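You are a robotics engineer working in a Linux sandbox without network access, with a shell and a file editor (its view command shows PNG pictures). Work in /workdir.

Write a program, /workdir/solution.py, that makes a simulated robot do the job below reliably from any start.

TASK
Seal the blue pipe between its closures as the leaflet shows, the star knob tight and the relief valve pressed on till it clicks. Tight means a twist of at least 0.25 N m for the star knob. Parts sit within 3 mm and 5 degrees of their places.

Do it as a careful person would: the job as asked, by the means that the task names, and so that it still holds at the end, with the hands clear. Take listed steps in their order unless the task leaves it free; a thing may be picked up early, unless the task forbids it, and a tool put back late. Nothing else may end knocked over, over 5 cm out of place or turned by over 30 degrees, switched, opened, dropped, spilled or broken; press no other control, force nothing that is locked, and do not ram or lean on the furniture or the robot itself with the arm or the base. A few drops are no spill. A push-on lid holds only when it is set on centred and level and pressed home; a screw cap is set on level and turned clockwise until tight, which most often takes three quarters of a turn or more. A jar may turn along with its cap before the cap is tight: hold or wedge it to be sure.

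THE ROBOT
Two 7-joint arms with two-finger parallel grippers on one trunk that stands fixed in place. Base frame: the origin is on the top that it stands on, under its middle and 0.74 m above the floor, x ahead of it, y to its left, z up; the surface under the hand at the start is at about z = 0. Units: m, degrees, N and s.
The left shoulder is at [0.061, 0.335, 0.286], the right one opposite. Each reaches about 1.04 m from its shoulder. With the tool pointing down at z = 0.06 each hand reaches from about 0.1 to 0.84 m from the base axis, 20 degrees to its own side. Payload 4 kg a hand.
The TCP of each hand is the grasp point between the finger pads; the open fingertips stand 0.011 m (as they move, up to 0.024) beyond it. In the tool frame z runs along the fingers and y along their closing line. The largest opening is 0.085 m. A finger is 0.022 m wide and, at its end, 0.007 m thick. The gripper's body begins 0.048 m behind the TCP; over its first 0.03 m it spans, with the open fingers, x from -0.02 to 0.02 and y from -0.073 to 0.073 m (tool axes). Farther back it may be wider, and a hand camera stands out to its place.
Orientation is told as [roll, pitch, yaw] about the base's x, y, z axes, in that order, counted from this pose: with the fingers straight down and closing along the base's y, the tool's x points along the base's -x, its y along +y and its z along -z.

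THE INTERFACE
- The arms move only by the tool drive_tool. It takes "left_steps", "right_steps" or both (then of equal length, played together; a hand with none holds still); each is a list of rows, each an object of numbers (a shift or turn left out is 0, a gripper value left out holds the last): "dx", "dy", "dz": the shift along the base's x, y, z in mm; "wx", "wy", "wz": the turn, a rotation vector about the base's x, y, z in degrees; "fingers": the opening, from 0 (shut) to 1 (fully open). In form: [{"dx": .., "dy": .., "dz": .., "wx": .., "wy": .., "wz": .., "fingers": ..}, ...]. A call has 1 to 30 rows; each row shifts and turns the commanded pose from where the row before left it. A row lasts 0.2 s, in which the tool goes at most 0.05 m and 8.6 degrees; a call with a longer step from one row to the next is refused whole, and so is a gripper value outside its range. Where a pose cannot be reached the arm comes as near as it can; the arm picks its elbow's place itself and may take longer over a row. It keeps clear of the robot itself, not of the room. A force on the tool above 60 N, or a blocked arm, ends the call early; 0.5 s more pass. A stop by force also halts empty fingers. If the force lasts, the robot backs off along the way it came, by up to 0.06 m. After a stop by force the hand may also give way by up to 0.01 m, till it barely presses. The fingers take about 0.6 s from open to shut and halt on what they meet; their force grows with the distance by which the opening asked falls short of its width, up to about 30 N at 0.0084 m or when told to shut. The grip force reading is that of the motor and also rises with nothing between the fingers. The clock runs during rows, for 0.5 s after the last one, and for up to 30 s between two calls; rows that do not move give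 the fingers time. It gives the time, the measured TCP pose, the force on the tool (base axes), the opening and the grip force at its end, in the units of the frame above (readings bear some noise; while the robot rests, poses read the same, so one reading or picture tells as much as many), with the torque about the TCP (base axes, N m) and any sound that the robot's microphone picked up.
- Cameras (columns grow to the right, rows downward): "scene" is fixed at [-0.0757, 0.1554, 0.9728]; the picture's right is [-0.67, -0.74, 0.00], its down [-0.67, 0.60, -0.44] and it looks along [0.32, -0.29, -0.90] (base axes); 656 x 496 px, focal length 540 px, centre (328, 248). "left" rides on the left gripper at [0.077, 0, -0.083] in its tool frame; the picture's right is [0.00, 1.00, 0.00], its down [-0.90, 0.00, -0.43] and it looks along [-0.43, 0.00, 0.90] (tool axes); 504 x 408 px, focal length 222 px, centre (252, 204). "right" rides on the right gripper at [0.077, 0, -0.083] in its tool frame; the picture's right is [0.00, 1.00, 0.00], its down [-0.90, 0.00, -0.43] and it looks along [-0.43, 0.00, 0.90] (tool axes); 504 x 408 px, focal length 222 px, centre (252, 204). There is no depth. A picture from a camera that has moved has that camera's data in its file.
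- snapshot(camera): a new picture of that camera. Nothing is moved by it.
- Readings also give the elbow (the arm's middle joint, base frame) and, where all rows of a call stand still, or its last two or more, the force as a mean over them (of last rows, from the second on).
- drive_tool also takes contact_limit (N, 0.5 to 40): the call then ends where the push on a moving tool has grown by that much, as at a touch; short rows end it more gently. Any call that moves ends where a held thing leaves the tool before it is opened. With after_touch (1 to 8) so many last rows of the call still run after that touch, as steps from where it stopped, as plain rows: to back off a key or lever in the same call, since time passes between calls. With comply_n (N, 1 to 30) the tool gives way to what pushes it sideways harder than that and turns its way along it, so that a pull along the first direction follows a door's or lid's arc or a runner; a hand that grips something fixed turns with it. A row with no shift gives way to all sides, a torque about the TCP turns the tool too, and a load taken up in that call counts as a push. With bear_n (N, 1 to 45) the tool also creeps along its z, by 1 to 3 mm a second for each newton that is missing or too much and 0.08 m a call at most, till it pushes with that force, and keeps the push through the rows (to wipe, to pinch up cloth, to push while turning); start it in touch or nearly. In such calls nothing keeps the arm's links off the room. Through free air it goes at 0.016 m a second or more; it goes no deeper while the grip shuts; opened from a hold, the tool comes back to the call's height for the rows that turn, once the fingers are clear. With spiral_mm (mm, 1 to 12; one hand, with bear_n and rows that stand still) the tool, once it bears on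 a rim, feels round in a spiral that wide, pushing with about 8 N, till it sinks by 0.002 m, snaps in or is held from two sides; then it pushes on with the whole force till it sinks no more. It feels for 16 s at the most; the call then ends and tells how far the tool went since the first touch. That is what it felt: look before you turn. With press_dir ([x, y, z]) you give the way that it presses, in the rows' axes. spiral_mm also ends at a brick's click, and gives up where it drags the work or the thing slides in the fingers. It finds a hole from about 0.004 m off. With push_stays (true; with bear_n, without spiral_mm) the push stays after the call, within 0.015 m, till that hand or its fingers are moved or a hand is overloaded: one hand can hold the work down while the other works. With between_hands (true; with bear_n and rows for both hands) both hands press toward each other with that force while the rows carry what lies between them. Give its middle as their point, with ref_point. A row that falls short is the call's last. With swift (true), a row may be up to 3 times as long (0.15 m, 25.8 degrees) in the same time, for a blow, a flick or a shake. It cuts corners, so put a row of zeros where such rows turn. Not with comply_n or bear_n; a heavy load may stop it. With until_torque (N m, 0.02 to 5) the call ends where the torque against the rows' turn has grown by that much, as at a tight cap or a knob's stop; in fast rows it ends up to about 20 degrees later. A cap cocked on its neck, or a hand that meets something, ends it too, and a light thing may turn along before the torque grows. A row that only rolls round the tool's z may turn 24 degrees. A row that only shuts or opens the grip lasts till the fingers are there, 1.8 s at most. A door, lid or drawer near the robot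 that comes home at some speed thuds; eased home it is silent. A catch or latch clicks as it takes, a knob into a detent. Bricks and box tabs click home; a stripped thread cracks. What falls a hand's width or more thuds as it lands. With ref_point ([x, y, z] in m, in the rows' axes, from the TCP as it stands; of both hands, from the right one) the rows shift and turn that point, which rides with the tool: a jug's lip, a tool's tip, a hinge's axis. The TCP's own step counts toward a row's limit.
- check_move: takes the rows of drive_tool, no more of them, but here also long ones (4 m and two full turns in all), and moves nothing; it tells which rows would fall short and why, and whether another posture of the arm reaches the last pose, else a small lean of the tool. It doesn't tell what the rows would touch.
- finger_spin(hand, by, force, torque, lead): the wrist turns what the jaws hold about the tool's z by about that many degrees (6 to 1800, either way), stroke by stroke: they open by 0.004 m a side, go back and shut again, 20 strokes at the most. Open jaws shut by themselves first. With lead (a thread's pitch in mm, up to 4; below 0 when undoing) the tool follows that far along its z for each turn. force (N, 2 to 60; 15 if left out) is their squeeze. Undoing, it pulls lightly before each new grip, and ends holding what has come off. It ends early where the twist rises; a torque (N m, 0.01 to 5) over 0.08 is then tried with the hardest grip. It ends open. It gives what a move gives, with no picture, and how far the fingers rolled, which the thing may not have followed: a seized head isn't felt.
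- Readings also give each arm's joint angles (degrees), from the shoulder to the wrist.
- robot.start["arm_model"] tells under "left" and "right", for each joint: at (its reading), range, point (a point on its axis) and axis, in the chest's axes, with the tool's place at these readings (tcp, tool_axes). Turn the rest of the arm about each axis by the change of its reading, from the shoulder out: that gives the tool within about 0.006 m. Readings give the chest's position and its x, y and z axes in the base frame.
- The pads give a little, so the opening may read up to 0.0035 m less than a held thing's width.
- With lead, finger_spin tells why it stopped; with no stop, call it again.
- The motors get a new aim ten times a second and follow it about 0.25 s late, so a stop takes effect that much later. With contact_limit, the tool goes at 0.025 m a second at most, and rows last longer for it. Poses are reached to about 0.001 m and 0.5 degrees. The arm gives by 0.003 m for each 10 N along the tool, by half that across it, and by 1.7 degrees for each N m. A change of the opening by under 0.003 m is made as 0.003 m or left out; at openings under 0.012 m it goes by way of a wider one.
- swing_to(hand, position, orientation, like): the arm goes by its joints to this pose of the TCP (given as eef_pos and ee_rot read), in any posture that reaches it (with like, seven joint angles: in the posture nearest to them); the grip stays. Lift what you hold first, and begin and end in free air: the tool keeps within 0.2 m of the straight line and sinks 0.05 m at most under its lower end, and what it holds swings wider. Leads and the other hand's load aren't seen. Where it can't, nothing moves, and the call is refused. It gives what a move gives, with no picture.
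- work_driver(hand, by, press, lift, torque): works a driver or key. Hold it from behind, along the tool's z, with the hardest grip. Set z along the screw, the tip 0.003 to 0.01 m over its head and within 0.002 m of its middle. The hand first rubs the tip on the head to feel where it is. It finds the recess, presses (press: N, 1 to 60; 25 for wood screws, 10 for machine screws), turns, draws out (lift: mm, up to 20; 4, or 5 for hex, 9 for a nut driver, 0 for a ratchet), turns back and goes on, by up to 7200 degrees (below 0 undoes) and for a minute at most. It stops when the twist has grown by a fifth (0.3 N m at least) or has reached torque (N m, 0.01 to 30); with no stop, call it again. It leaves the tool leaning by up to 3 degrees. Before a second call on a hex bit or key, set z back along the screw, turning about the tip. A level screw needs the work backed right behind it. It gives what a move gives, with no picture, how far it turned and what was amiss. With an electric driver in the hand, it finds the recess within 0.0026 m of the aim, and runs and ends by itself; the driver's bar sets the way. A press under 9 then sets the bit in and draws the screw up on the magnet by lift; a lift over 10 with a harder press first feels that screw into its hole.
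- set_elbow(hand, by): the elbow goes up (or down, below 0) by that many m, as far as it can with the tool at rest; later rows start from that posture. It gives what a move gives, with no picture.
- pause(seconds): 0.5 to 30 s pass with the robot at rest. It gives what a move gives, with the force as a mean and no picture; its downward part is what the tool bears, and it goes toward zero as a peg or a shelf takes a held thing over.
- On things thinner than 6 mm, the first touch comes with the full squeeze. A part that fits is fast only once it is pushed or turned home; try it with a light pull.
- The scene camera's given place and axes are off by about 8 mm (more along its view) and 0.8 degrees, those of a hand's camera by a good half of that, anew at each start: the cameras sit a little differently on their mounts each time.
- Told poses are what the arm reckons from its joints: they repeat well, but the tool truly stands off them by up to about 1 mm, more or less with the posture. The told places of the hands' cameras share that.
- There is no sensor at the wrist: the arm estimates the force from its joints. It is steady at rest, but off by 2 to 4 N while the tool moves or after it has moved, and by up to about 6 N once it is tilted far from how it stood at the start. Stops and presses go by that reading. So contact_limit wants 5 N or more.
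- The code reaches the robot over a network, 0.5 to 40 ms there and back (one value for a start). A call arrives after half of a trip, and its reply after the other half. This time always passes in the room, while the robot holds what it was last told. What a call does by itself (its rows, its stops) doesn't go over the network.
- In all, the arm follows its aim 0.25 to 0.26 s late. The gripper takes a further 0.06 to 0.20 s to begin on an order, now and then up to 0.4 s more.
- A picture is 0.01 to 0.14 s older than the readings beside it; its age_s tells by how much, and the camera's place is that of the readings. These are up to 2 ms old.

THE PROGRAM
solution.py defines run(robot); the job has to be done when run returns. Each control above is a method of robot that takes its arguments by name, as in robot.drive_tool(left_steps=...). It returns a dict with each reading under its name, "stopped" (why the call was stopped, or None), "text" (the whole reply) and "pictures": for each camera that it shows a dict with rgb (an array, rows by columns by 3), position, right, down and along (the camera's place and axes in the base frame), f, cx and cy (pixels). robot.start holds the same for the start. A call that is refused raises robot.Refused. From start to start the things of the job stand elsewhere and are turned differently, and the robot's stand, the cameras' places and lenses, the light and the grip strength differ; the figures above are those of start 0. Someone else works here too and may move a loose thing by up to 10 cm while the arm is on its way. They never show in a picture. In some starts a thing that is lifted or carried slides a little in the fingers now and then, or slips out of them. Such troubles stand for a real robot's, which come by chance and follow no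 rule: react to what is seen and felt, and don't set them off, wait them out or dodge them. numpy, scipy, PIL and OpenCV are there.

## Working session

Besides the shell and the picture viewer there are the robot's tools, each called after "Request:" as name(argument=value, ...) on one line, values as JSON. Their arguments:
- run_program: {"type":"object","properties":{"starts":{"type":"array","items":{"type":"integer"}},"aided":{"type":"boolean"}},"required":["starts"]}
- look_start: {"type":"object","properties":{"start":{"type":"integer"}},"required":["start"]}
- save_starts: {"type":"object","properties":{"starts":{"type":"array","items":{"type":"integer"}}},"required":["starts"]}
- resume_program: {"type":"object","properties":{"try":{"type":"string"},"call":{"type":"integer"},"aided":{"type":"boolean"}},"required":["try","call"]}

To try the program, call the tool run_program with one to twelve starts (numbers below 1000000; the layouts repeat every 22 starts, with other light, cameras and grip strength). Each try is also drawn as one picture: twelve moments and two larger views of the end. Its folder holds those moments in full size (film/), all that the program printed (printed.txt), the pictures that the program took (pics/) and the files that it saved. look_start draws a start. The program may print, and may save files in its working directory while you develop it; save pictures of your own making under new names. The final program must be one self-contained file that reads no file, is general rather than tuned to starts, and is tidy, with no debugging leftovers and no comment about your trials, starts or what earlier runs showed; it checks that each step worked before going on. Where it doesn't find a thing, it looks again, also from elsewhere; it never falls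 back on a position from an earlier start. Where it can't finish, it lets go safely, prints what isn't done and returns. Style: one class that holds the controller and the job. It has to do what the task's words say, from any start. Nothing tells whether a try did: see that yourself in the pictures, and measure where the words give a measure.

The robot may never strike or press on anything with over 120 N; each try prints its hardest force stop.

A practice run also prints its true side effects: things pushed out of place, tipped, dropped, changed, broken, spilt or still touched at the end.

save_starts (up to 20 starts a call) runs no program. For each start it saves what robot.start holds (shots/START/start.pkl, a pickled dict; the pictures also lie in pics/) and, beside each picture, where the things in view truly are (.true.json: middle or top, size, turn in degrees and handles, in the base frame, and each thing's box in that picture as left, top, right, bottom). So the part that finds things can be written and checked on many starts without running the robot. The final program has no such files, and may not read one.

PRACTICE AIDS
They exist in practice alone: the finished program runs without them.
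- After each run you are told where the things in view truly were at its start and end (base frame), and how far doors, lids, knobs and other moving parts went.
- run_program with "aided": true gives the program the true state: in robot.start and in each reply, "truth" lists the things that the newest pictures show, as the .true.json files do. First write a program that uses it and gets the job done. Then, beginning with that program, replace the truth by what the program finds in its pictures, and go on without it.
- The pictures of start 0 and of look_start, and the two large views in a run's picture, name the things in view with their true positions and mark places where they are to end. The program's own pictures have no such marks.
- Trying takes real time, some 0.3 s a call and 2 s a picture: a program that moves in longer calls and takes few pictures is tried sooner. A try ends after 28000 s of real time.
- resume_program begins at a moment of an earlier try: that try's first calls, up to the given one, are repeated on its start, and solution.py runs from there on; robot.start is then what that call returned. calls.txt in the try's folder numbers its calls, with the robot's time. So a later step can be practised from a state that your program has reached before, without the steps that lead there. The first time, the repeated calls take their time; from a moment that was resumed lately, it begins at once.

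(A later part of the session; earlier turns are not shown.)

```bash
cd /workdir; awk '/STEP top closure/{f=1} f' runs/039_start13/printed.txt | grep -v "swing_to\|joints\|drive 1x" | awk '/^         [* a-z]/{n=split($0,a,"|"); for(i=1;i<=n;i++) if(a[i]~/closure/) print "        ",a[i]; next} {print}' | cut -c1-170 | sed -n 22,140p
```

```text
   LOOK 74 scene 0.8s plate q0.68 s0.93 u38.6 [214.3 287.6] yaw-115.2 e[-7.7 -1.4 -0.5]
          *closure[148. 279.] p35 q0.78 l0.03 u34.6 e[-7.7 -1.2 -0.6] T37
   LOOK 75 right 0.5s plate q0.84 s0.75 u2.8 [222.4 289.4] yaw-115.0 e[ 0.4  0.4 -0.5]
          *closure[155. 281.] p36 q0.51 l0.15 u2.3 e[-0.9  0.6 -0.6] T37
  TRUTH leaning [('top closure', [0.156, 0.28, 0.024], 37)]
  TRUTH seen [(array([155., 281.,  23.]), 36, np.float64(0.51))]
  PLAN top closure [155.1 280.6  23.4] none None
   LOOK 76 right 0.6s plate q0.82 s0.87 u2.1 [222.3 289. ] yaw-114.7 e[ 0.3  0.  -0.5]
          *closure[155. 280.] p35 q0.79 l0.15 u1.8 e[-1.2  0.2 -0.8] T37 
    487.9 r drive 5x{'dx': -0.11, 'dy': -0.06, 'dz': -26.97, 'wx': 0.02, 'wy': 0.01}  -> [194.  262.2 180.3] [0.0, -20.0, 112.1] F [0.3, -0.1, 0.9] w 85.3 0.2 
   LOOK 77 right 0.7s plate q0.78 s0.78 u1.8 [222.7 289.6] yaw-114.7 e[ 0.7  0.6 -0.5]
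          *closure[156. 281.] p36 q0.59 l0.15 u1.4 e[-0.5  0.7 -0.5] T37 
    491.5 r drive 4x{'dx': 0.13, 'dy': 0.19, 'dz': -24.93, 'wx': 0.02, 'wy': 0.01}  -> [194.1 263.2  80.3] [0.0, -20.0, 112.2] F [0.2, 0.5, 1.3] w 0.0 22.1 
    493.4 r drive 7x{'dx': 0.02, 'dy': -0.03, 'dz': -1.94} {'contact_limit': 5} -> [194.2 263.1  67.4] [0.0, -20.0, 112.2] F [-1.0, 0.5, 1.2] w 0.0 22.0 
    499.9 r drive 26x{'dx': -1.84, 'dy': 0.78}  -> [146.6 284.5  65. ] [0.0, -19.9, 112.2] F [1.5, 0.1, -0.5] w 0.0 22.3 
    501.2 r drive 4x{'dz': 3.0}  -> [146.8 283.7  77.7] [0.0, -19.9, 112.2] F [-0.4, 0.8, -2.5] w 0.0 22.2 
    502.4 r drive 3x{'dx': 15.81, 'dy': -6.91, 'dz': 11.0}  -> [193.8 263.3 110.9] [0.0, -20.0, 112.2] F [-0.1, 0.4, -1.6] w 0.0 22.3 
    504.5 r drive 8x{'dz': 18.74}  -> [194.4 262.9 260.2] [-0.1, -19.9, 112.2] F [0.6, 1.6, -1.1] w 0.0 22.0 
   LOOK 78 right 0.5s plate q0.83 s0.88 u1.9 [222.5 289.3] yaw-114.7 e[ 0.5  0.3 -0.5]
          *closure[144. 285.] p23 q0.70 l0.10 u1.7 e[-0.5  0.4 -0.4] T24 
  PLAN top closure [143.5 285.4  19.6] none None
Setback: no hand can take the top closure
   LOOK 79 scene 0.5s plate q0.72 s0.93 u38.6 [214.4 287.6] yaw-115.1 e[-7.6 -1.4 -0.5]
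          *closure[144. 285.] p23 q0.70 l0.10 u1.7 e[-0.5  0.4 -0.4] T24 
STEP top closure 509.2
   LOOK 80 right 0.5s plate q0.83 s0.82 u2.2 [222.5 289.5] yaw-114.6 e[ 0.5  0.5 -0.5]
          *closure[144. 285.] p0 q0.76 l0.15 u1.8 e[ -0.1   0.5 -10. ] T24 
  PLAN top closure [143.9 285.5  10. ] none None
Setback: no hand can take the top closure
   LOOK 81 scene 0.6s plate q0.69 s0.93 u38.9 [214.4 287.6] yaw-115.1 e[-7.6 -1.4 -0.5]
          *closure[144. 285.] p0 q0.76 l0.15 u1.8 e[ -0.1   0.5 -10. ] T24 
STEP top closure 523.5
   LOOK 82 right 0.4s plate q0.75 s0.87 u3.4 [223.3 289.8] yaw-114.5 e[ 1.3  0.8 -0.5]
          *closure[144. 285.] p27 q0.69 l0.02 u2.3 e[0.1 0.2 1. ] T24
  PLAN top closure [144.1 285.2  21. ] none None
Setback: it found no way there; nothing moved
   LOOK 83 scene 0.3s noplate [(0.0, 0.0)]
          closure[144. 285.] p27 q0.69 l0.02 u2.3
STEP top closure 567.5
   LOOK 84 left 0.4s plate q0.69 s0.94 u2.7 [222.7 289.1] yaw-114.9 e[ 0.7  0.1 -0.5]
          *closure[144. 278.] p89 q0.78 l0.02 u2.3 e[ 0.3 -6.8  6. ] T24
  PLAN top closure [144.3 278.2  26. ] none None
   LOOK 85 right 0.4s plate q0.87 s0.92 u2.1 [222.3 289.5] yaw-114.7 e[ 0.3  0.5 -0.5]
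          *closure[143. 286.] p25 q0.72 l0.02 u1.8 e[-0.5  0.7  0.3] T24
Setback: the top closure is not where it was
   LOOK 86 scene 0.6s noplate [(0.71, 0.21)]
          *closure[143. 286.] p25 q0.72 l0.02 u1.8 e[-0.5  0.7  0.3] T24
STEP top closure 612.7
   LOOK 87 right 0.7s plate q0.87 s0.86 u2.2 [222.7 288.9] yaw-114.7 e[ 0.7 -0.1 -0.5]
          *closure[144. 285.] p24 q0.73 l0.03 u1.9 e[-0.1 -0.1 -0.1] T24
  PLAN top closure [143.9 284.9  19.9] none None
Setback: no hand can take the top closure
   LOOK 88 scene 0.6s plate q0.72 s0.93 u38.9 [214.4 287.5] yaw-115.1 e[-7.6 -1.5 -0.5]
          *closure[144. 285.] p24 q0.73 l0.03 u1.9 e[-0.1 -0.1 -0.1] T24
STEP top closure 621.0
   LOOK 89 left 0.7s plate q0.75 s0.85 u2.2 [221.7 289. ] yaw-114.8 e[-0.3 -0.  -0.5]
          *closure[143. 285.] p24 q0.75 l0.06 u1.9 e[-0.9 -0.1 -0.2] T24
  PLAN top closure [143.1 284.9  19.8] none None
Setback: no hand can take the top closure
   LOOK 90 scene 1.4s plate q0.72 s0.94 u38.3 [214.4 287.6] yaw-115.1 e[-7.6 -1.4 -0.5]
          *closure[143. 285.] p24 q0.75 l0.06 u1.9 e[-0.9 -0.1 -0.2] T24
STEP top closure 630.6
   LOOK 91 left 0.8s plate q0.70 s0.93 u2.7 [221.9 287.3] yaw-114.6 e[-0.1 -1.7 -0.5]
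          *closure[143. 284.] p24 q0.66 l0.03 u2.7 e[-0.8 -1.  -0.1] T24
  PLAN top closure [143.2 284.   19.9] none None
Setback: no hand can take the top closure
   LOOK 92 scene 0.8s plate q0.71 s0.93 u38.6 [214.5 287.5] yaw-115.2 e[-7.5 -1.5 -0.5]
          *closure[143. 284.] p24 q0.66 l0.03 u2.7 e[-0.8 -1.  -0.1] T24
STEP top closure 637.8
   LOOK 93 left 0.5s plate q0.87 s0.84 u2.3 [221.1 289.2] yaw-114.8 e[-0.9  0.2 -0.5]
          closure[143. 284.] p24 q0.66 l0.03 u5.0
   LOOK 94 right 0.4s plate q0.72 s0.74 u2.9 [222.9 288.9] yaw-114.8 e[ 0.9 -0.1 -0.5]
          *closure[144. 285.] p29 q0.70 l0.01 u1.9 e[-0.2  0.1  1.6] T24
   LOOK 95 scene 0.7s plate q0.72 s0.52 u68.7 [214.6 287.3] yaw-115.1 e[-7.4 -1.7 -0.5]
          *closure[144. 285.] p29 q0.70 l0.01 u1.9 e[-0.2  0.1  1.6] T24
  PLAN top closure [143.8 285.1  21.6] none None
   LOOK 96 left 0.2s noplate [(0.8, 0.19)]
          closure[144. 285.] p29 q0.70 l0.01 u1.9
    684.5 l drive 5x{'dx': -0.06, 'dy': 0.01, 'dz': -26.94, 'wx': -0.04, 'wz': -0.01}  -> [137.9 279.  174.7] [-0.1, -40.0, 117.0] F [0.6, 2.4, -0.2] w 85.3 0.0 
   LOOK 97 left 0.3s plate q0.73 s0.26 u4.6 [222.6 289.6] yaw-114.6 e[ 0.6  0.6 -0.5]
          *closure[143. 286.] p24 q0.66 l0.15 u1.2 e[-0.6  0.9 -0.2] T24
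Setback: the top closure is not where it was
    686.3 l drive 4x{'dz': 18.71}  -> [138.  279.2 250.3] [0.1, -39.8, 116.8] F [0.3, 2.6, -2.1] w 85.3 0.2 
   LOOK 98 scene 0.3s noplate [(0.0, 0.0)]
          closure[143. 286.] p24 q0.66 l0.15 u1.2
   LOOK 99 scene 0.4s noplate [(0.0, 0.0)]
          closure[143. 286.] p24 q0.66 l0.15 u5.0
Not done: top closure, star knob, relief valve
```

```bash
cd /workdir; ls; ls dev; wc -l src/*; cat dev/mk.sh; cat src/a_head.py
```

```text
dev
pics
runs
shots
solution.py
src
start0
S.npy
am6.py
c1.py
c2.py
c3.py
c4.py
cache.py
cal.pkl
collect.py
core1.py
crop.py
data.py
det.pkl
ed.py
exp1.py
fitgrip.py
g1.py
g10.py
g2.py
g3.py
g4.py
g5.py
g6.py
g7.py
g8.py
g9.py
h1.py
h2.py
h3.py
h4.py
h5.py
h6.py
i1.py
inject.py
job1.py
job2.py
kin0.py
lib0.py
m1.py
m2.py
meas.py
mk.sh
mkres.py
mont.py
mt.py
n2.py
n3.py
n4.py
near.pkl
near.py
o1.py
o2.py
o3.py
o4.py
o5.py
o6.py
o7.py
o8.py
o9.py
off.py
ov.py
ov2.py
ovh.py
p1.py
pl1.py
q1.py
q2.py
q3.py
q4.py
q5.py
q6.py
q7.py
q8.py
q9.py
r1.py
r2.py
r3.py
r4.py
replay.py
rows.pkl
rows2.pkl
rows3.pkl
s1.py
s2.py
scenes.pkl
scenes.py
show.sh
tr.py
tri.py
truth.py
u1.py
u2.py
u3.py
u4.py
u5.py
vis1.py
z_debug.py
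z_drag.py
z_drop.py
z_edge.py
z_flip.py
z_lean.py
z_seal.py
z_torque.py
  614 src/a_head.py
  130 src/b_robot.py
  175 src/c_see.py
  259 src/d_move.py
  588 src/e_job.py
 1766 total
#!/bin/bash
cd /workdir; cat src/[a-e]_*.py > solution.py
[ "$1" = final ] || python3 dev/inject.py
python3 -c "import ast;ast.parse(open('/workdir/solution.py').read())" && awk 'length>120{print FILENAME": "FNR" too long"}' src/*.py
"""Assembles the pipe pressure test rig in the order of its leaflet.

Parts are found by colour and measured by fitting their outlines to single pictures. The arms travel above
everything on the bench and come down only along straight lines that were checked for clearance.
Lengths are in metres, except in the tables of shapes, which are in millimetres.
"""
from contextlib import suppress
from itertools import product

import cv2
import numpy as np
from scipy.spatial.transform import Rotation


class Bag:
    """A record of named values."""

    def __init__(self, **values):
        vars(self).update(values)


class Setback(Exception):
    """A step did not work out and has to be begun again."""


class NoWay(Setback):
    """An arm cannot travel to a posture. Nothing has been touched."""


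# Geometry

UP = np.array([0.0, 0.0, 1.0])
FLAT = np.array([1.0, 1.0, 0.0])


def unit(vectors):
    return vectors / np.maximum(np.linalg.norm(vectors, axis=-1, keepdims=True), 1e-12)


def turned(yaw, pitch=0.0, roll=0.0):
    return Rotation.from_euler("xyz", np.stack(np.broadcast_arrays(roll, pitch, yaw), -1), degrees=True).as_matrix()


def heading(vector):
    return np.degrees(np.arctan2(vector[1], vector[0]))


def angle_between(one, other):
    return np.degrees(np.arccos(np.clip(one @ other, -1, 1)))


def levelled(axis, rotation):
    """The rotation nearest to this one that points the axis straight up."""
    normal = np.cross(rotation @ axis, UP)
    return Rotation.from_rotvec(unit(normal) * angle_between(rotation @ axis, UP), degrees=True).as_matrix() @ rotation


def from_segment(points, start, end):
    span = np.subtract(end, start) + 1e-9
    share = np.clip(((points - start) * span).sum(-1) / (span * span).sum(-1), 0, 1)
    return np.linalg.norm(points - start - share[..., None] * span, axis=-1)


def lathe(*profile, x=0.0, y=0.0, sides=36):
    """Corners of a convex turned shape, from (radius, height) pairs."""
    angles = np.pi / 2 + np.arange(sides) * 2 * np.pi / sides
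    return np.vstack([np.c_[x + r * np.cos(angles), y + r * np.sin(angles), np.full(sides, z)]
                      for r, z in profile]) / 1000


def block(xs, ys, zs):
    return np.stack(np.meshgrid(xs, ys, zs), -1).reshape(-1, 3) / 1000


def body(colour, *pieces, kind="solid"):
    """Convex pieces whose joint outline shows in pictures; other kinds are a "bore" and single "edges"."""
    return Bag(colour=colour, pieces=pieces, kind=kind)


def drum(centre, axis, radius, length):
    """The signed distance from a cylinder, as a function of points."""
    def distance(points):
        along = (points - centre) @ axis
        across = np.sqrt(np.maximum(((points - centre) ** 2).sum(-1) - along ** 2, 0)) - radius
        along = np.abs(along) - length / 2
        return np.hypot(np.maximum(along, 0), np.maximum(across, 0)) + np.minimum(np.maximum(along, across), 0)
    return distance


def wedge(pose, faces):
    """The signed distance from a convex solid with faces (nx, ny, nz, offset), as a function of points."""
    faces = np.array(faces, float)
    return lambda points: ((points - pose.centre) @ (pose.turn @ faces[:, :3].T) - faces[:, 3]).max(-1)


# The robot

HANDS = ("left", "right")
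OTHER = {"left": "right", "right": "left"}
WITHOUT_PADS, WITH_PADS = slice(38), slice(52)  # Which of an arm's balls have to keep clear of an obstacle.
FINGERS_DOWN = np.diag([-1.0, 1.0, -1.0])
FULL_OPENING = 0.085
PAD_HALF_WIDTH = 0.011
LEVERS = np.array([0.5, 0.55, 0.4, 0.45, 0.25, 0.3, 0.08])  # About how far each joint moves the hand per radian.
# The trunk as capsules (start, end, radius), and the edges of an open finger in the tool frame.
TRUNK = [((0, 0, 0), (0, 0, 0.02), 0.06), ((-0.09, 0, 0.09), (0.055, 0, 0.09), 0.036),
         ((0, 0, 0.1), (-0.165, 0, 0.71), 0.03), ((-0.13, -0.07, 0.82), (-0.13, 0.07, 0.82), 0.09)]
OPEN_FINGER = np.reshape([
    (-10.73, 42.6, -23.99, -10.67, 42.6, 4.99), (-5.44, 42.6, 10.9, 5.75, 42.6, 10.88),
    (10.42, 42.56, 8.31, 9.91, 48.82, 9.19), (7.06, 55.92, -4.81, 7.03, 56, -21.31),
    (10.72, 25.1, -53.58, 10.35, 33.68, -43.54), (10.38, 8.45, -48.41, 10.27, 14.87, -48.35),
    (10.39, 1.34, -50.16, 10.37, 6.84, -48.67), (10.56, 15.25, -49.05, 10.47, 15.28, -50.49),
    (8.15, 16.93, -50.02, 7.84, 20.6, -51.7), (7.4, 60.95, -31.31, 7.39, 66.32, -33.28),
    (8.52, 20.55, -52.23, 8.25, 22.91, -54.25)], (-1, 2, 3)) / 1000
OPEN_JAWS = body("dark", *OPEN_FINGER, *OPEN_FINGER[:, ::-1] * (1, -1, 1), kind="edges")


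def pointing(yaw, tilt, roll=0.0):
    """The tool's rotation, counted from the fingers pointing straight down."""
    return turned(yaw, tilt, roll) @ FINGERS_DOWN


def fingertip(width):
    """How far the fingers reach beyond the TCP at this opening."""
    return 0.011 + 0.92 * (np.sqrt(0.0572 ** 2 - (width / 2 - 0.0047) ** 2) - 0.0429)


def toe(rotation, half_width):
    """The lowest point of the shut fingers, in the tool frame."""
    return np.array([half_width * np.clip(-rotation[2, 0] / 0.1, -1, 1), 0, fingertip(0)])


def hand_balls(width):
    """Balls (x, y, z, radius) that fill the hand in the tool frame: those of the pads, and all others."""
    tip, half = fingertip(width), width / 2
    pad = [(x, half + 0.0035, tip - back, 0.0045) for x in (-0.007, 0.007) for back in (0.004, 0.016, 0.03)]
    pad += [(0, half + 0.007, tip - 0.024, 0.008)]
    side = [(0, half + 0.012, tip - 0.046, 0.016), (0, half + 0.016, tip - 0.064, 0.018), (0, 0.046, -0.075, 0.02),
            (0, 0.014, -0.068, 0.02), (0.05, 0.024, -0.172, 0.026), (-0.043, 0.008, -0.091, 0.016),
            (-0.043, 0.008, -0.107, 0.016)]
    middle = [(0.082, 0, -0.096, 0.02), (0.055, 0, -0.112, 0.012), (0.022, 0, -0.105, 0.017),
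              (-0.022, 0, -0.105, 0.017), (0, 0, -0.122, 0.042), (0, 0, -0.16, 0.043), (0, 0, -0.2, 0.043),
              (0, 0, -0.24, 0.043), (0, 0, -0.275, 0.048), (0, 0, -0.31, 0.054)]
    mirror = (1, -1, 1, 1)
    return np.vstack([pad, np.multiply(pad, mirror)]), np.vstack([side, np.multiply(side, mirror), middle])


def hand_pieces(width):
    """Convex pieces of the hand, in the tool frame, that stand in its own camera's picture."""
    tip, half = 1000 * fingertip(width), 500 * width
    pad = block((-11, 11), (half, half + 13), (tip - 38, tip))
    link = np.vstack([block((-14, 14), (half, half + 26), tip - 40), block((-19, 19), (12, 66), -66)])
    return [pad, link, pad * (1, -1, 1), link * (1, -1, 1), block((-20, 20), (-45, 45), (-70, -50))]


# The things of the job

def part(name, colour, radius, length, *pieces, bore=(), pitches=(0, 90), usual=1, spins=(0,), count=1, alike=False,
         underside=None):
    """A round part about its z axis. It rests at one of the pitches, mostly the first; alike ends may be swapped.

    Its underside may be marked by a coloured ring, which shows once that side faces the camera well enough.
    """
    bodies = [body(colour, *pieces)] + [body(colour, *bore, kind="bore")] * bool(bore)
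    return Bag(name=name, colour=colour, radius=radius / 1000, length=length / 1000, bodies=bodies,
               corners=np.vstack(pieces), pitches=pitches, usual=usual, spins=spins, count=count, alike=alike,
               slender=length > 2 * radius, underside=underside)


SEAL = part("seal", "black", 20, 16, lathe((20, -8), (20, 0)), lathe((15.7, 0), (15.7, 6), (14, 8)),
            bore=(lathe((11.7, -8)), lathe((12, 8))), pitches=(0, 180, 90), usual=2, count=2)
CORE = part("filler core", "cream", 10.5, 114, lathe((10.5, -57), (10.5, 56), (9.5, 57)), alike=True)
PIPE = part("pipe", "blue", 20, 120, lathe((20, -60), (20, 60)), alike=True)
CLOSURE = part("top closure", "red", 26, 20, lathe((26, -10), (26, 9), (25, 10)), pitches=(0, 90, 180),
               underside=Bag(colour="dark", circles=[lathe((radius, -9)) for radius in (19.5, 20.5, 21.5)],
                             beside=lathe((16, -6)), facing=0.3))
KNOB = part("star knob", "black", 19, 23, lathe((16.3, -1), (16.3, 9.4), (14.4, 11.5)), lathe((9, -11.5), (9, 0)),
            *(lathe((7.5, -1), (7.5, 9.4), (5.6, 11.5), x=-11.9, sides=16) @ turned(72 * lobe) for lobe in range(5)),
            pitches=(0, 53, 90, 180), spins=(0, 24, 48),
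            underside=Bag(colour="brass", circles=[lathe((7, -11.5)), lathe((6, -8))], beside=lathe((14, 0)),
                          facing=-0.2))
VALVE = part("relief valve", "brass", 11, 40, lathe((9.9, -20), (11.2, -18.7), (11.2, -7.3), (9.9, -6)),
             lathe((8.7, -10), (8.7, 14)), lathe((9.5, 10), (10.8, 11.3), (10.8, 18.7), (9.5, 20)),
             pitches=(0, 90, 180), usual=2)
PEG = part("peg", "blue", 30, 8, lathe((30, -4), (30, 4)), pitches=(0,))
PIN = (0.005, 0.058)  # Radius and length of a cylinder about the peg's middle that takes in its pin.
PARTS = (SEAL, PEG, CORE, PIPE, CLOSURE, KNOB, VALVE)
LEANS = (35, 60, 120, 145)  # About such are the pitches of a short part that fell and leans on something.

ROD = Bag(x=-0.022, radius=0.004, top=0.187)
NIPPLE = Bag(x=0.058, radius=0.01, top=0.04)
PLATE_TOP = 0.02
PLATE_FACES = [(1, 0, 0, 0.08), (-1, 0, 0, 0.08), (0, 1, 0, 0.045), (0, -1, 0, 0.045), (0, 0, 1, PLATE_TOP)]
PLATE_HOLES = [(x, y) for x in (-70, 70) for y in (-35, 35)]
PLATE_BODIES = [body("black", *(lathe((4, 20), x=x, y=y, sides=16) for x, y in PLATE_HOLES)),
                body(None, block((-79.5, 79.5), (-44.5, 44.5), 19))]
NIPPLE_BODY = body("brass", lathe((10, 20), (10, 26), x=58, sides=6), lathe((5, 26), (5, 38), (3.5, 40), x=58))
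PLATE_MARKS = [("brass", lathe((0, 28), x=58, sides=1)[0], lathe((22, 28), x=58, sides=8))] + [
    ("black", lathe((0, 20), x=x, y=y, sides=1)[0], lathe((7.5, 20), x=x, y=y, sides=8)) for x, y in PLATE_HOLES]

LEAFLET_LEAN = turned(0, 0, 60)
LEAFLET_FACES = [(1, 0, 0, 0.21), (-1, 0, 0, 0.21), (0, 1, 0, 0.193), (*LEAFLET_LEAN[:, 2], 0), (0, 0, 1, 0.265)]
LEAFLET_SHEET = block(np.linspace(-210, 210, 8), np.linspace(0, 305, 6), 0) @ LEAFLET_LEAN.T
LEAFLET_MARKS = [(colour, LEAFLET_LEAN @ (x, y, 0) / 1000, lathe((ring, 0), x=x, y=y, sides=8) @ LEAFLET_LEAN.T)
                 for colour, x, y, ring in [
                     ("red", -51, 138, 26), ("red", 50, 105, 26), ("red", -11, 172, 16), ("red", -109, 70, 18),
                     ("blue", -109, 42, 22), ("blue", 148, 232, 22), ("blue", 120, 140, 28), ("blue", -154, 104, 24),
                     ("brass", 147, 42, 18), ("brass", 155, 140, 18), ("black", -154, 140, 22),
                     ("black", 50, 141, 20), ("black", -51, 226, 24), ("black", -113, 172, 16),
                     ("black", 92, 172, 16), ("black", -11, 262, 16), ("black", -155, 199, 24),
                     ("black", 85, 42, 28)]]
SHELVED_FACES = [(0, -1, 0, 0.15), (0, 0, 1, 0.18)]  # The strip along the wall where bottles and boxes stand.


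# The steps and how their parts are held

CLUTTER = 0.205  # Nothing loose is higher than this.
CRUISE = 0.235  # Hands and their loads travel at least this high.
STANDOFF = 0.08  # The hands wait this far apart before and after one takes a part from the other.
TIGHTENING_TORQUE = 0.45
AROUND = np.vstack([np.zeros(3), turned([0, 180, 60, 240, 120, 300])[:, :, 0]])
SLANTS = (0, -15, 15, -30, 30, -38, 38, -45, 45, -55, 55, -65, 65)  # Below 0, the hand's camera is on the low side.
LYING_SLANTS = (90, -90, 75, -75, 105, -105)
NUDGING_TILTS = (0, -20, 20, -40, 40)
# What may have become of a part between the pads: it stayed, it slid down, or it swivelled.
SLIPS = [Bag(drop=0, swivel=0, spread=(0.0002, 0.0007, 0.0002, 0.01, 0.004), reaches=(4, 3), doubt=0)] + [
    Bag(drop=drop, swivel=0, spread=(0.0005, 0.0007, 0.002, 0.01, 0.02), reaches=(8, 4, 3), doubt=0.07)
    for drop in (0.002, 0.007, 0.013)] + [
    Bag(drop=0, swivel=swivel, spread=(0.004, 0.0007, 0.002, 0.01, 0.2), reaches=(16, 8, 4, 3), doubt=0.15)
    for swivel in (0, -30, 30)]


def task(name, kind, post, foot, width, low, deep=0, proud=0, play=0, sunk=0, catches=False, flipped=False, force=10,
         slants=SLANTS):
    """A step of the leaflet.

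    The part's foot ends at this height, and stands proud of it until it is turned or pressed home. It has this play
    on its post, and is sunk this far into a socket, on whose rim it may catch.
    It is held where it has this width, the fingers this low above its foot and this deep past its axis.
    """
    return Bag(name=name, kind=kind, post=post, foot=foot / 1000, rest=(foot + proud) / 1000, width=width / 1000,
               low=low / 1000, deep=deep / 1000, play=play / 1000, rim=(foot + sunk) / 1000 if sunk else 0,
               catches=catches, turn=turned(0, 180 * flipped), force=force, slants=slants,
               squeeze=(width - 7) / 1000 if kind is SEAL else 0)


STEPS = [task("lower seal", SEAL, ROD, foot=20, width=31.4, low=8.5, play=7, sunk=4.5, catches=True,
              slants=(-38, -45, -55, -65)),
         task("filler core", CORE, ROD, foot=20, width=21, low=98, deep=8),
         task("pipe", PIPE, ROD, foot=28, width=40, low=100, deep=8, play=5),
         task("upper seal", SEAL, ROD, foot=140, width=40, low=9.5, play=7, sunk=8, flipped=True),
         task("top closure", CLOSURE, ROD, foot=152, width=52, low=5),
         task("star knob", KNOB, ROD, foot=172, width=36, low=10, proud=7, force=6, slants=(0,)),
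         task("relief valve", VALVE, NIPPLE, foot=28, width=21.4, low=26, proud=5.5)]


def inverted(step):
    """The step as it would be for its part upside down."""
    if step.kind is SEAL:
        return next(other for other in STEPS if other.kind is SEAL and other is not step)
    return Bag(**{**vars(step), "turn": turned(0, 180), "low": 0.003 if step.kind is KNOB else step.low})


def lies(turn):
    """Whether a part that is turned so rests on its side."""
    return abs(turn[2, 2]) < 0.9


def hold_for(step, hand, slant, lying=False):
    """The part's pose in the tool frame at which the tool has this slant once the part is upright.
< truncated lines 393-459 >
...abs(tint[..., 0] * typical[1] - tint[..., 1] * typical[0])
    return np.clip(np.minimum(share - aside, 3 - share), 0, 1)


def project(view, points):
    local = (points - view.origin) @ view.axes.T
    return (local[..., :2] / np.maximum(local[..., 2:], 1e-3) * view.focal + view.middle).clip(-9000, 9000)


def at_height(view, pixel, height):
    """The point at this height that the pixel shows."""
    ray = np.append((pixel - view.middle) / view.focal, 1) @ view.axes
    return view.origin + ray * (height - view.origin[2]) / min(ray[2], -0.02)


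def sample(image, pixels, mode=cv2.INTER_LINEAR):
    flat = pixels.reshape(len(pixels), -1, 2).astype(np.float32)
    values = cv2.remap(image, flat, None, mode, borderMode=cv2.BORDER_REPLICATE)
    return values.reshape(pixels.shape[:-1] + image.shape[2:])


def cover(view, pieces, farthest=np.inf):
    """Notes that these convex pieces hide whatever lies beyond them."""
    for corners in pieces:
        distance = min(np.linalg.norm(corners - view.origin, axis=1).max(), farthest)
        corners = corners[(corners - view.origin) @ view.axes[2] > 0.008]
        if len(corners) > 2:
            polygon = cv2.convexHull(np.rint(project(view, corners)).astype(np.int32))
            (left, top), (right, bottom) = polygon.min((0, 1)).clip(0), (polygon.max((0, 1)) + 1).clip(0)
            window = view.cover[top:bottom, left:right]
            if window.size:
                shade = cv2.fillConvexPoly(window.copy(), polygon - np.int32([left, top]), float(distance))
                np.minimum(window, shade, out=window)


def visible(view, points):
    pixels = project(view, points)
    inside = np.all((pixels > 2) & (pixels < np.array(view.cover.shape[::-1]) - 3), -1)
    return inside & (np.linalg.norm(points - view.origin, axis=-1) <= sample(view.cover, pixels, cv2.INTER_NEAREST))


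def blobs(view, colour, free):
    """Convex outlines of the patches of one colour."""
    for level in BLOB_LEVELS[colour]:
        mask = ((view.like[colour] > level) & free).astype(np.uint8)
        for line in cv2.findContours(mask, cv2.RETR_LIST, cv2.CHAIN_APPROX_SIMPLE)[0]:
            if cv2.contourArea(line, True) < -8:
                yield cv2.convexHull(np.vstack([line + shift for shift in 0.45 * BALL[:, :2]]).astype(np.float32))


def centroid(polygon):
    moments = cv2.moments(polygon)
    return np.array([moments["m10"], moments["m01"]]) / max(moments["m00"], 1e-9)


def outline(view, shape, centre, turn):
    """Points on the outline of a body in space, and the outward direction at each in the picture."""
    rings = []
    for piece in shape.pieces:
        corners = centre + piece @ turn.T
        if shape.kind != "edges":
            order = cv2.convexHull(project(view, corners).astype(np.float32), returnPoints=False)[:, 0]
            corners = corners[np.append(order, order[0])]
        pixels = project(view, corners)
        sides = np.diff(pixels, axis=0)
        normals = unit(sides[:, ::-1] * (1, -1))
        ends = np.append(0, np.cumsum(np.linalg.norm(sides, axis=1)))
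        count = 12 if shape.kind == "edges" else int(np.clip(ends[-1] / 2.5, 8, 120))
        stops = (np.arange(count) + 0.5) / count * ends[-1]
        rings.append(Bag(points=np.stack([np.interp(stops, ends, values) for values in corners.T], 1),
                         outward=normals[np.searchsorted(ends, stops).clip(1, len(normals)) - 1],
                         normals=normals, offsets=(pixels[:-1] * normals).sum(1)))
    points, outward = np.vstack([ring.points for ring in rings]), np.vstack([ring.outward for ring in rings])
    owner = np.repeat(np.arange(len(rings)), [len(ring.points) for ring in rings])
    keep, pixels = np.ones(len(points), bool), project(view, points)
    for number, ring in enumerate(rings if shape.kind != "edges" else ()):
        inside = (pixels @ ring.normals.T - ring.offsets).max(1) < 0
        keep &= (owner == number) | (inside == (shape.kind == "bore"))
    return points[keep], outward[keep] * (-1 if shape.kind == "bore" else 1)


def edges(view, colour, pixels, normals, reach):
    """How far along each normal the colour ends, and how clearly it does."""
    steps = np.arange(-reach - 2, reach + 2.1, 0.5)
    rays = pixels[:, None] + normals[:, None] * steps[:, None]
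    sideways = 0.7 * normals[:, None, ::-1] * (1, -1)
    rgb = (sample(view.rgb, rays + sideways) + sample(view.rgb, rays - sideways)) / 2
    slope = np.linalg.norm(rgb[:, 2:] - rgb[:, :-2], axis=2)
    if colour is None:
        drop = np.clip(slope[:, 3:-3] / rgb[:, 4:-4].mean(2) / 0.12, 0, 1)
    else:
        like = likeness(rgb, colour)
        if colour == "blue":  # Its sheen leaves little colour at the pipe's dark rim.
            like = np.clip(likeness(rgb, "dark"), like, np.minimum(5 * like, 1))
        if colour == "black":  # The star knob has a hub of brass.
            like = np.maximum(like, likeness(rgb, "brass"))
        drop = np.clip(like[:, :-8] - like[:, 8:], 0, 1)
    rows = np.arange(len(pixels))[:, None]
    best = (slope[:, 3:-3] * drop * np.exp(-(steps[4:-4] / reach) ** 2 / 2)).argmax(1)[:, None]
    near = best + np.arange(7)
    peak = np.maximum(slope[rows, near] - 0.6 * slope[rows, near].max(1, keepdims=True), 0) + 1e-9
    return (peak * steps[near + 1]).sum(1) / peak.sum(1), np.clip(2 * drop[rows, best][:, 0] - 0.4, 0, 1)


def fit(view, bodies, centre, turn, spread, frame=np.eye(3), reaches=(5, 3, 2), floor=-np.inf):
    """Moves the bodies until their outline, as far as it is above the floor, lies on the picture's edges.

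    The spread tells how far they may be expected to shift along (m) and turn about (rad) the frame's axes.
    A seventh unknown takes up the blur that makes dark things look thinner.
    """
    prior = np.eye(7) / 0.4
    prior[:6, :6] = np.kron(np.eye(2), frame.T) / np.maximum(spread, 1e-6)[:, None]
    prior, moved = prior.T @ prior, np.zeros(7)
    for reach in reaches:
        rows, total = [], 0
        for shape in bodies:
            points, normals = outline(view, shape, centre, turn)
            total += len(points)
            shown = visible(view, points) & (points[:, 2] > floor) if len(points) else np.zeros(0, bool)
            if shown.any():
                points, normals = points[shown], normals[shown]
                pixels, depth = project(view, points), (points - view.origin) @ view.axes[2:].T
                rate = np.c_[normals * view.focal, -((pixels - view.middle) * normals).sum(1)] @ view.axes / depth
                gaps, trust = edges(view, shape.colour, pixels, normals, reach)
                rows.append(np.c_[rate, np.cross(points - centre, rate), np.ones(len(rate)), gaps - moved[6], trust])
        if not rows:
            return Bag(centre=centre, turn=turn, quality=0.0, shown=0.0)
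        rows, step = np.vstack(rows), np.zeros(7)
        rates, gaps, trust = rows[:, :7], rows[:, 7], rows[:, 8]
        for scale in reach * np.array([1, 0.5, 0.3, 0.3]):
            weighted = rates.T * trust / (1 + ((gaps - rates @ step) / scale) ** 2)
            step = np.linalg.solve(weighted @ rates + prior, weighted @ gaps - prior @ moved)
        moved += step
        centre, turn = centre + step[:3], Rotation.from_rotvec(step[3:6]).as_matrix() @ turn
    agreement = trust * np.exp(-((gaps - rates @ step) / 0.9) ** 2)
    return Bag(centre=centre, turn=turn, quality=agreement.sum() / (len(gaps) + 2), shown=len(gaps) / total)


def spotted(view, marks, centres, yaws):
    """For each pose on the bench, how many of the marks stand out from the ring around them."""
    turns, score = turned(yaws), np.zeros(len(yaws))
    for colour, middle, ring in marks:
        points = centres[:, None] + np.vstack([middle, ring]) @ turns.transpose(0, 2, 1)
        like = sample(view.like[colour], project(view, points))
        contrast = like[:, 0] - np.sort(like[:, 1:], 1)[:, -3]
        score += np.where(visible(view, points[:, 0]), np.clip(2 * contrast, 0, 1.2) - 0.2, 0)
    return score


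def match(view, marks, random):
    """The best pose on the bench for a pattern of marks, taking each coloured patch for one of them."""
    best, yaws = Bag(score=0.0), np.arange(0.0, 360.0, 2.0)
    for colour in {mark[0] for mark in marks} & {"red", "brass"}:
        for blob in blobs(view, colour, view.cover > 0):
            for middle in (mark[1] for mark in marks if mark[0] == colour):
                spot = at_height(view, centroid(blob), middle[2])
                if np.linalg.norm(spot) < 1.2:
                    centres = spot - turned(yaws) @ middle
                    scores = spotted(view, marks, centres, yaws)
                    if scores.max() > best.score:
                        best = Bag(score=scores.max(), centre=centres[scores.argmax()], yaw=yaws[scores.argmax()])
    if best.score > 0:
        size = np.mean([np.linalg.norm(ring - middle, axis=1).mean() for _, middle, ring in marks])
        centres = best.centre + 0.25 * size * random.normal(size=(600, 3)) * FLAT
        yaws = best.yaw + 100 * size * random.normal(size=600)
        scores = spotted(view, marks, centres, yaws)
        top = np.argsort(-scores)[:12]
        best = Bag(score=scores.max(), centre=centres[top].mean(0), turn=turned(yaws[top].mean()))
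    return best


def on_plate(plate, point):
    """Whether the point lies over the base plate."""
    return bool(plate) and wedge(plate, PLATE_FACES[:4])(point) < 0


def resting(view, kind, blob, turn, floor=None):
    """The part put down so that it covers the patch, and how well it does. One that fell may be on the base plate."""
    if floor is None:
        raised = kind in view.fallen and resting(view, kind, blob, turn, PLATE_TOP)
        return raised if raised and on_plate(view.known_plate, raised.centre) else resting(view, kind, blob, turn, 0)
    corners = kind.corners @ turn.T
    pixel = aim = centroid(blob)
    for _ in range(2):
        centre = at_height(view, pixel, floor - corners[:, 2].min())
        polygon = cv2.convexHull(project(view, centre + corners).astype(np.float32))
        pixel = pixel + aim - centroid(polygon)
    shared = cv2.intersectConvexConvex(blob, polygon)[0]
    overlap = shared / (cv2.contourArea(blob) + cv2.contourArea(polygon) - shared)
    return Bag(kind=kind, centre=centre, turn=turn, overlap=overlap)


def rests(view, kind, blob):
    """The ways in which a part may rest to make this patch."""
    if kind is CORE:
        guess = resting(view, kind, blob, np.eye(3), PEG.length)
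        around = project(view, guess.centre * FLAT + lathe((21, 8), sides=12))
        if np.median(sample(view.like[PEG.colour], around)) > 0.2:
            return [guess]
    guesses, pitches = [], kind.pitches + LEANS * (kind in view.fallen and not kind.slender)
    for pitch in pitches if resting(view, kind, blob, np.eye(3)).overlap > 0.15 else ():
        yaws = range(0, 360, 30) if pitch % 90 else [0]
        if pitch == 90:
            yaw = max(range(0, 180, 15), key=lambda a: resting(view, kind, blob, turned(a, 90)).overlap)
            yaws = [yaw] if kind.alike else [yaw, yaw + 180]
        guesses += [resting(view, kind, blob, turned(yaw, pitch) @ turned(spin))
                    for yaw, spin in product(yaws, kind.spins)]
    return guesses


def uncertainty(view, point):
    """How far off a point on the bench may be that is placed by this picture."""
    sight = point - view.origin
    return view.doubt * (sight @ sight) / max(-sight[2] - 0.03, 0.005)


def ring_shows(view, thing):
    """How clearly (from -1 to 1) the ring on the part's underside shows, or 0 if it is not expected to."""
    ring = thing.kind.underside
    if not ring or unit(thing.centre - view.origin) @ thing.turn[:, 2] < ring.facing:
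        return 0
    points = thing.centre + np.array([ring.beside, *ring.circles]) @ thing.turn.T
    like = likeness(sample(view.rgb, project(view, points)), ring.colour)
    return np.clip(np.median(like[1:].max(0) - like[0]) / 0.15 - 1.3, -1, 1)


def beyond_edge(view, point):
    """Whether the picture shows more of the dark floor than of the bench top around this point."""
    around = point * FLAT + lathe((40, 0))
    return np.mean(visible(view, around) & (likeness(sample(view.rgb, project(view, around)), "dark") > 1.4)) > 0.5


def measure(view, thing):
    """Fits a resting part to the picture.

    An unusual rest is believed less readily unless the part has fallen, and so is leaning on something.
    """
    kind, pitch = thing.kind, round(angle_between(thing.turn[:, 2], UP))
    leans = pitch not in kind.pitches
    roll, spin = 0.5 * (kind is KNOB and pitch == 90), 0.3 * (kind is KNOB or lies(thing.turn))
    found = fit(view, kind.bodies, thing.centre, thing.turn, [0.01, 0.01, 0, roll, 0.15 * leans, spin],
                turned(heading(thing.turn[:, 2])))
    if leans:
        before, after = (kind.corners @ np.c_[thing.turn[2], found.turn[2]]).min(0)
        found.centre = at_height(view, project(view, found.centre), thing.centre[2] + before - after)
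    found.kind, found.error = kind, uncertainty(view, found.centre) / max(found.shown, 0.1) ** 2
    unusual = leans or pitch not in kind.pitches[:kind.usual] and kind not in view.fallen
    found.credit = found.quality * (found.shown ** 0.5 + 0.4 * ring_shows(view, found)) - 0.12 * unusual
    found.credit -= 0.5 * beyond_edge(view, found.centre)
    return found


def same_rest(one, other):
    """Whether two sightings show the same kind of part with its axis the same way."""
    agreement = one.turn[:, 2] @ other.turn[:, 2]
    alike = one.kind is other.kind and lies(one.turn) == lies(other.turn)
    return alike and (abs(agreement) if one.kind.alike else agreement) > 0.8


def same_spot(one, other):
    """Whether two sightings are too near each other to be of different things."""
    reach = min(one.error + other.error + one.kind.radius, 0.06) if one.kind.colour == other.kind.colour else 0.015
    return np.linalg.norm(one.centre - other.centre) < reach


def recognise(view, blob, kinds, known):
    """The part that explains a patch best. The lead that it has over its rivals is handed on between pictures."""
    guesses = [guess for kind in kinds for guess in rests(view, kind, blob)]
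    least = max([0.62] + [guess.overlap - 0.15 for guess in guesses])
    found = [measure(view, guess) for guess in guesses if guess.overlap >= least]
    found += [measure(view, old) for old in known if old.kind in kinds and any(same_spot(old, new) for new in found)]
    for thing in found:
        thing.lead = thing.credit + max((old.lead for old in known if same_spot(old, thing) and same_rest(old, thing)),
                                        default=0)
    best = max(found, key=lambda thing: thing.lead, default=None)
    if best:
        best.lead = min([0.15] + [best.lead - rival.lead for rival in found if not same_rest(rival, best)])
    return best
```

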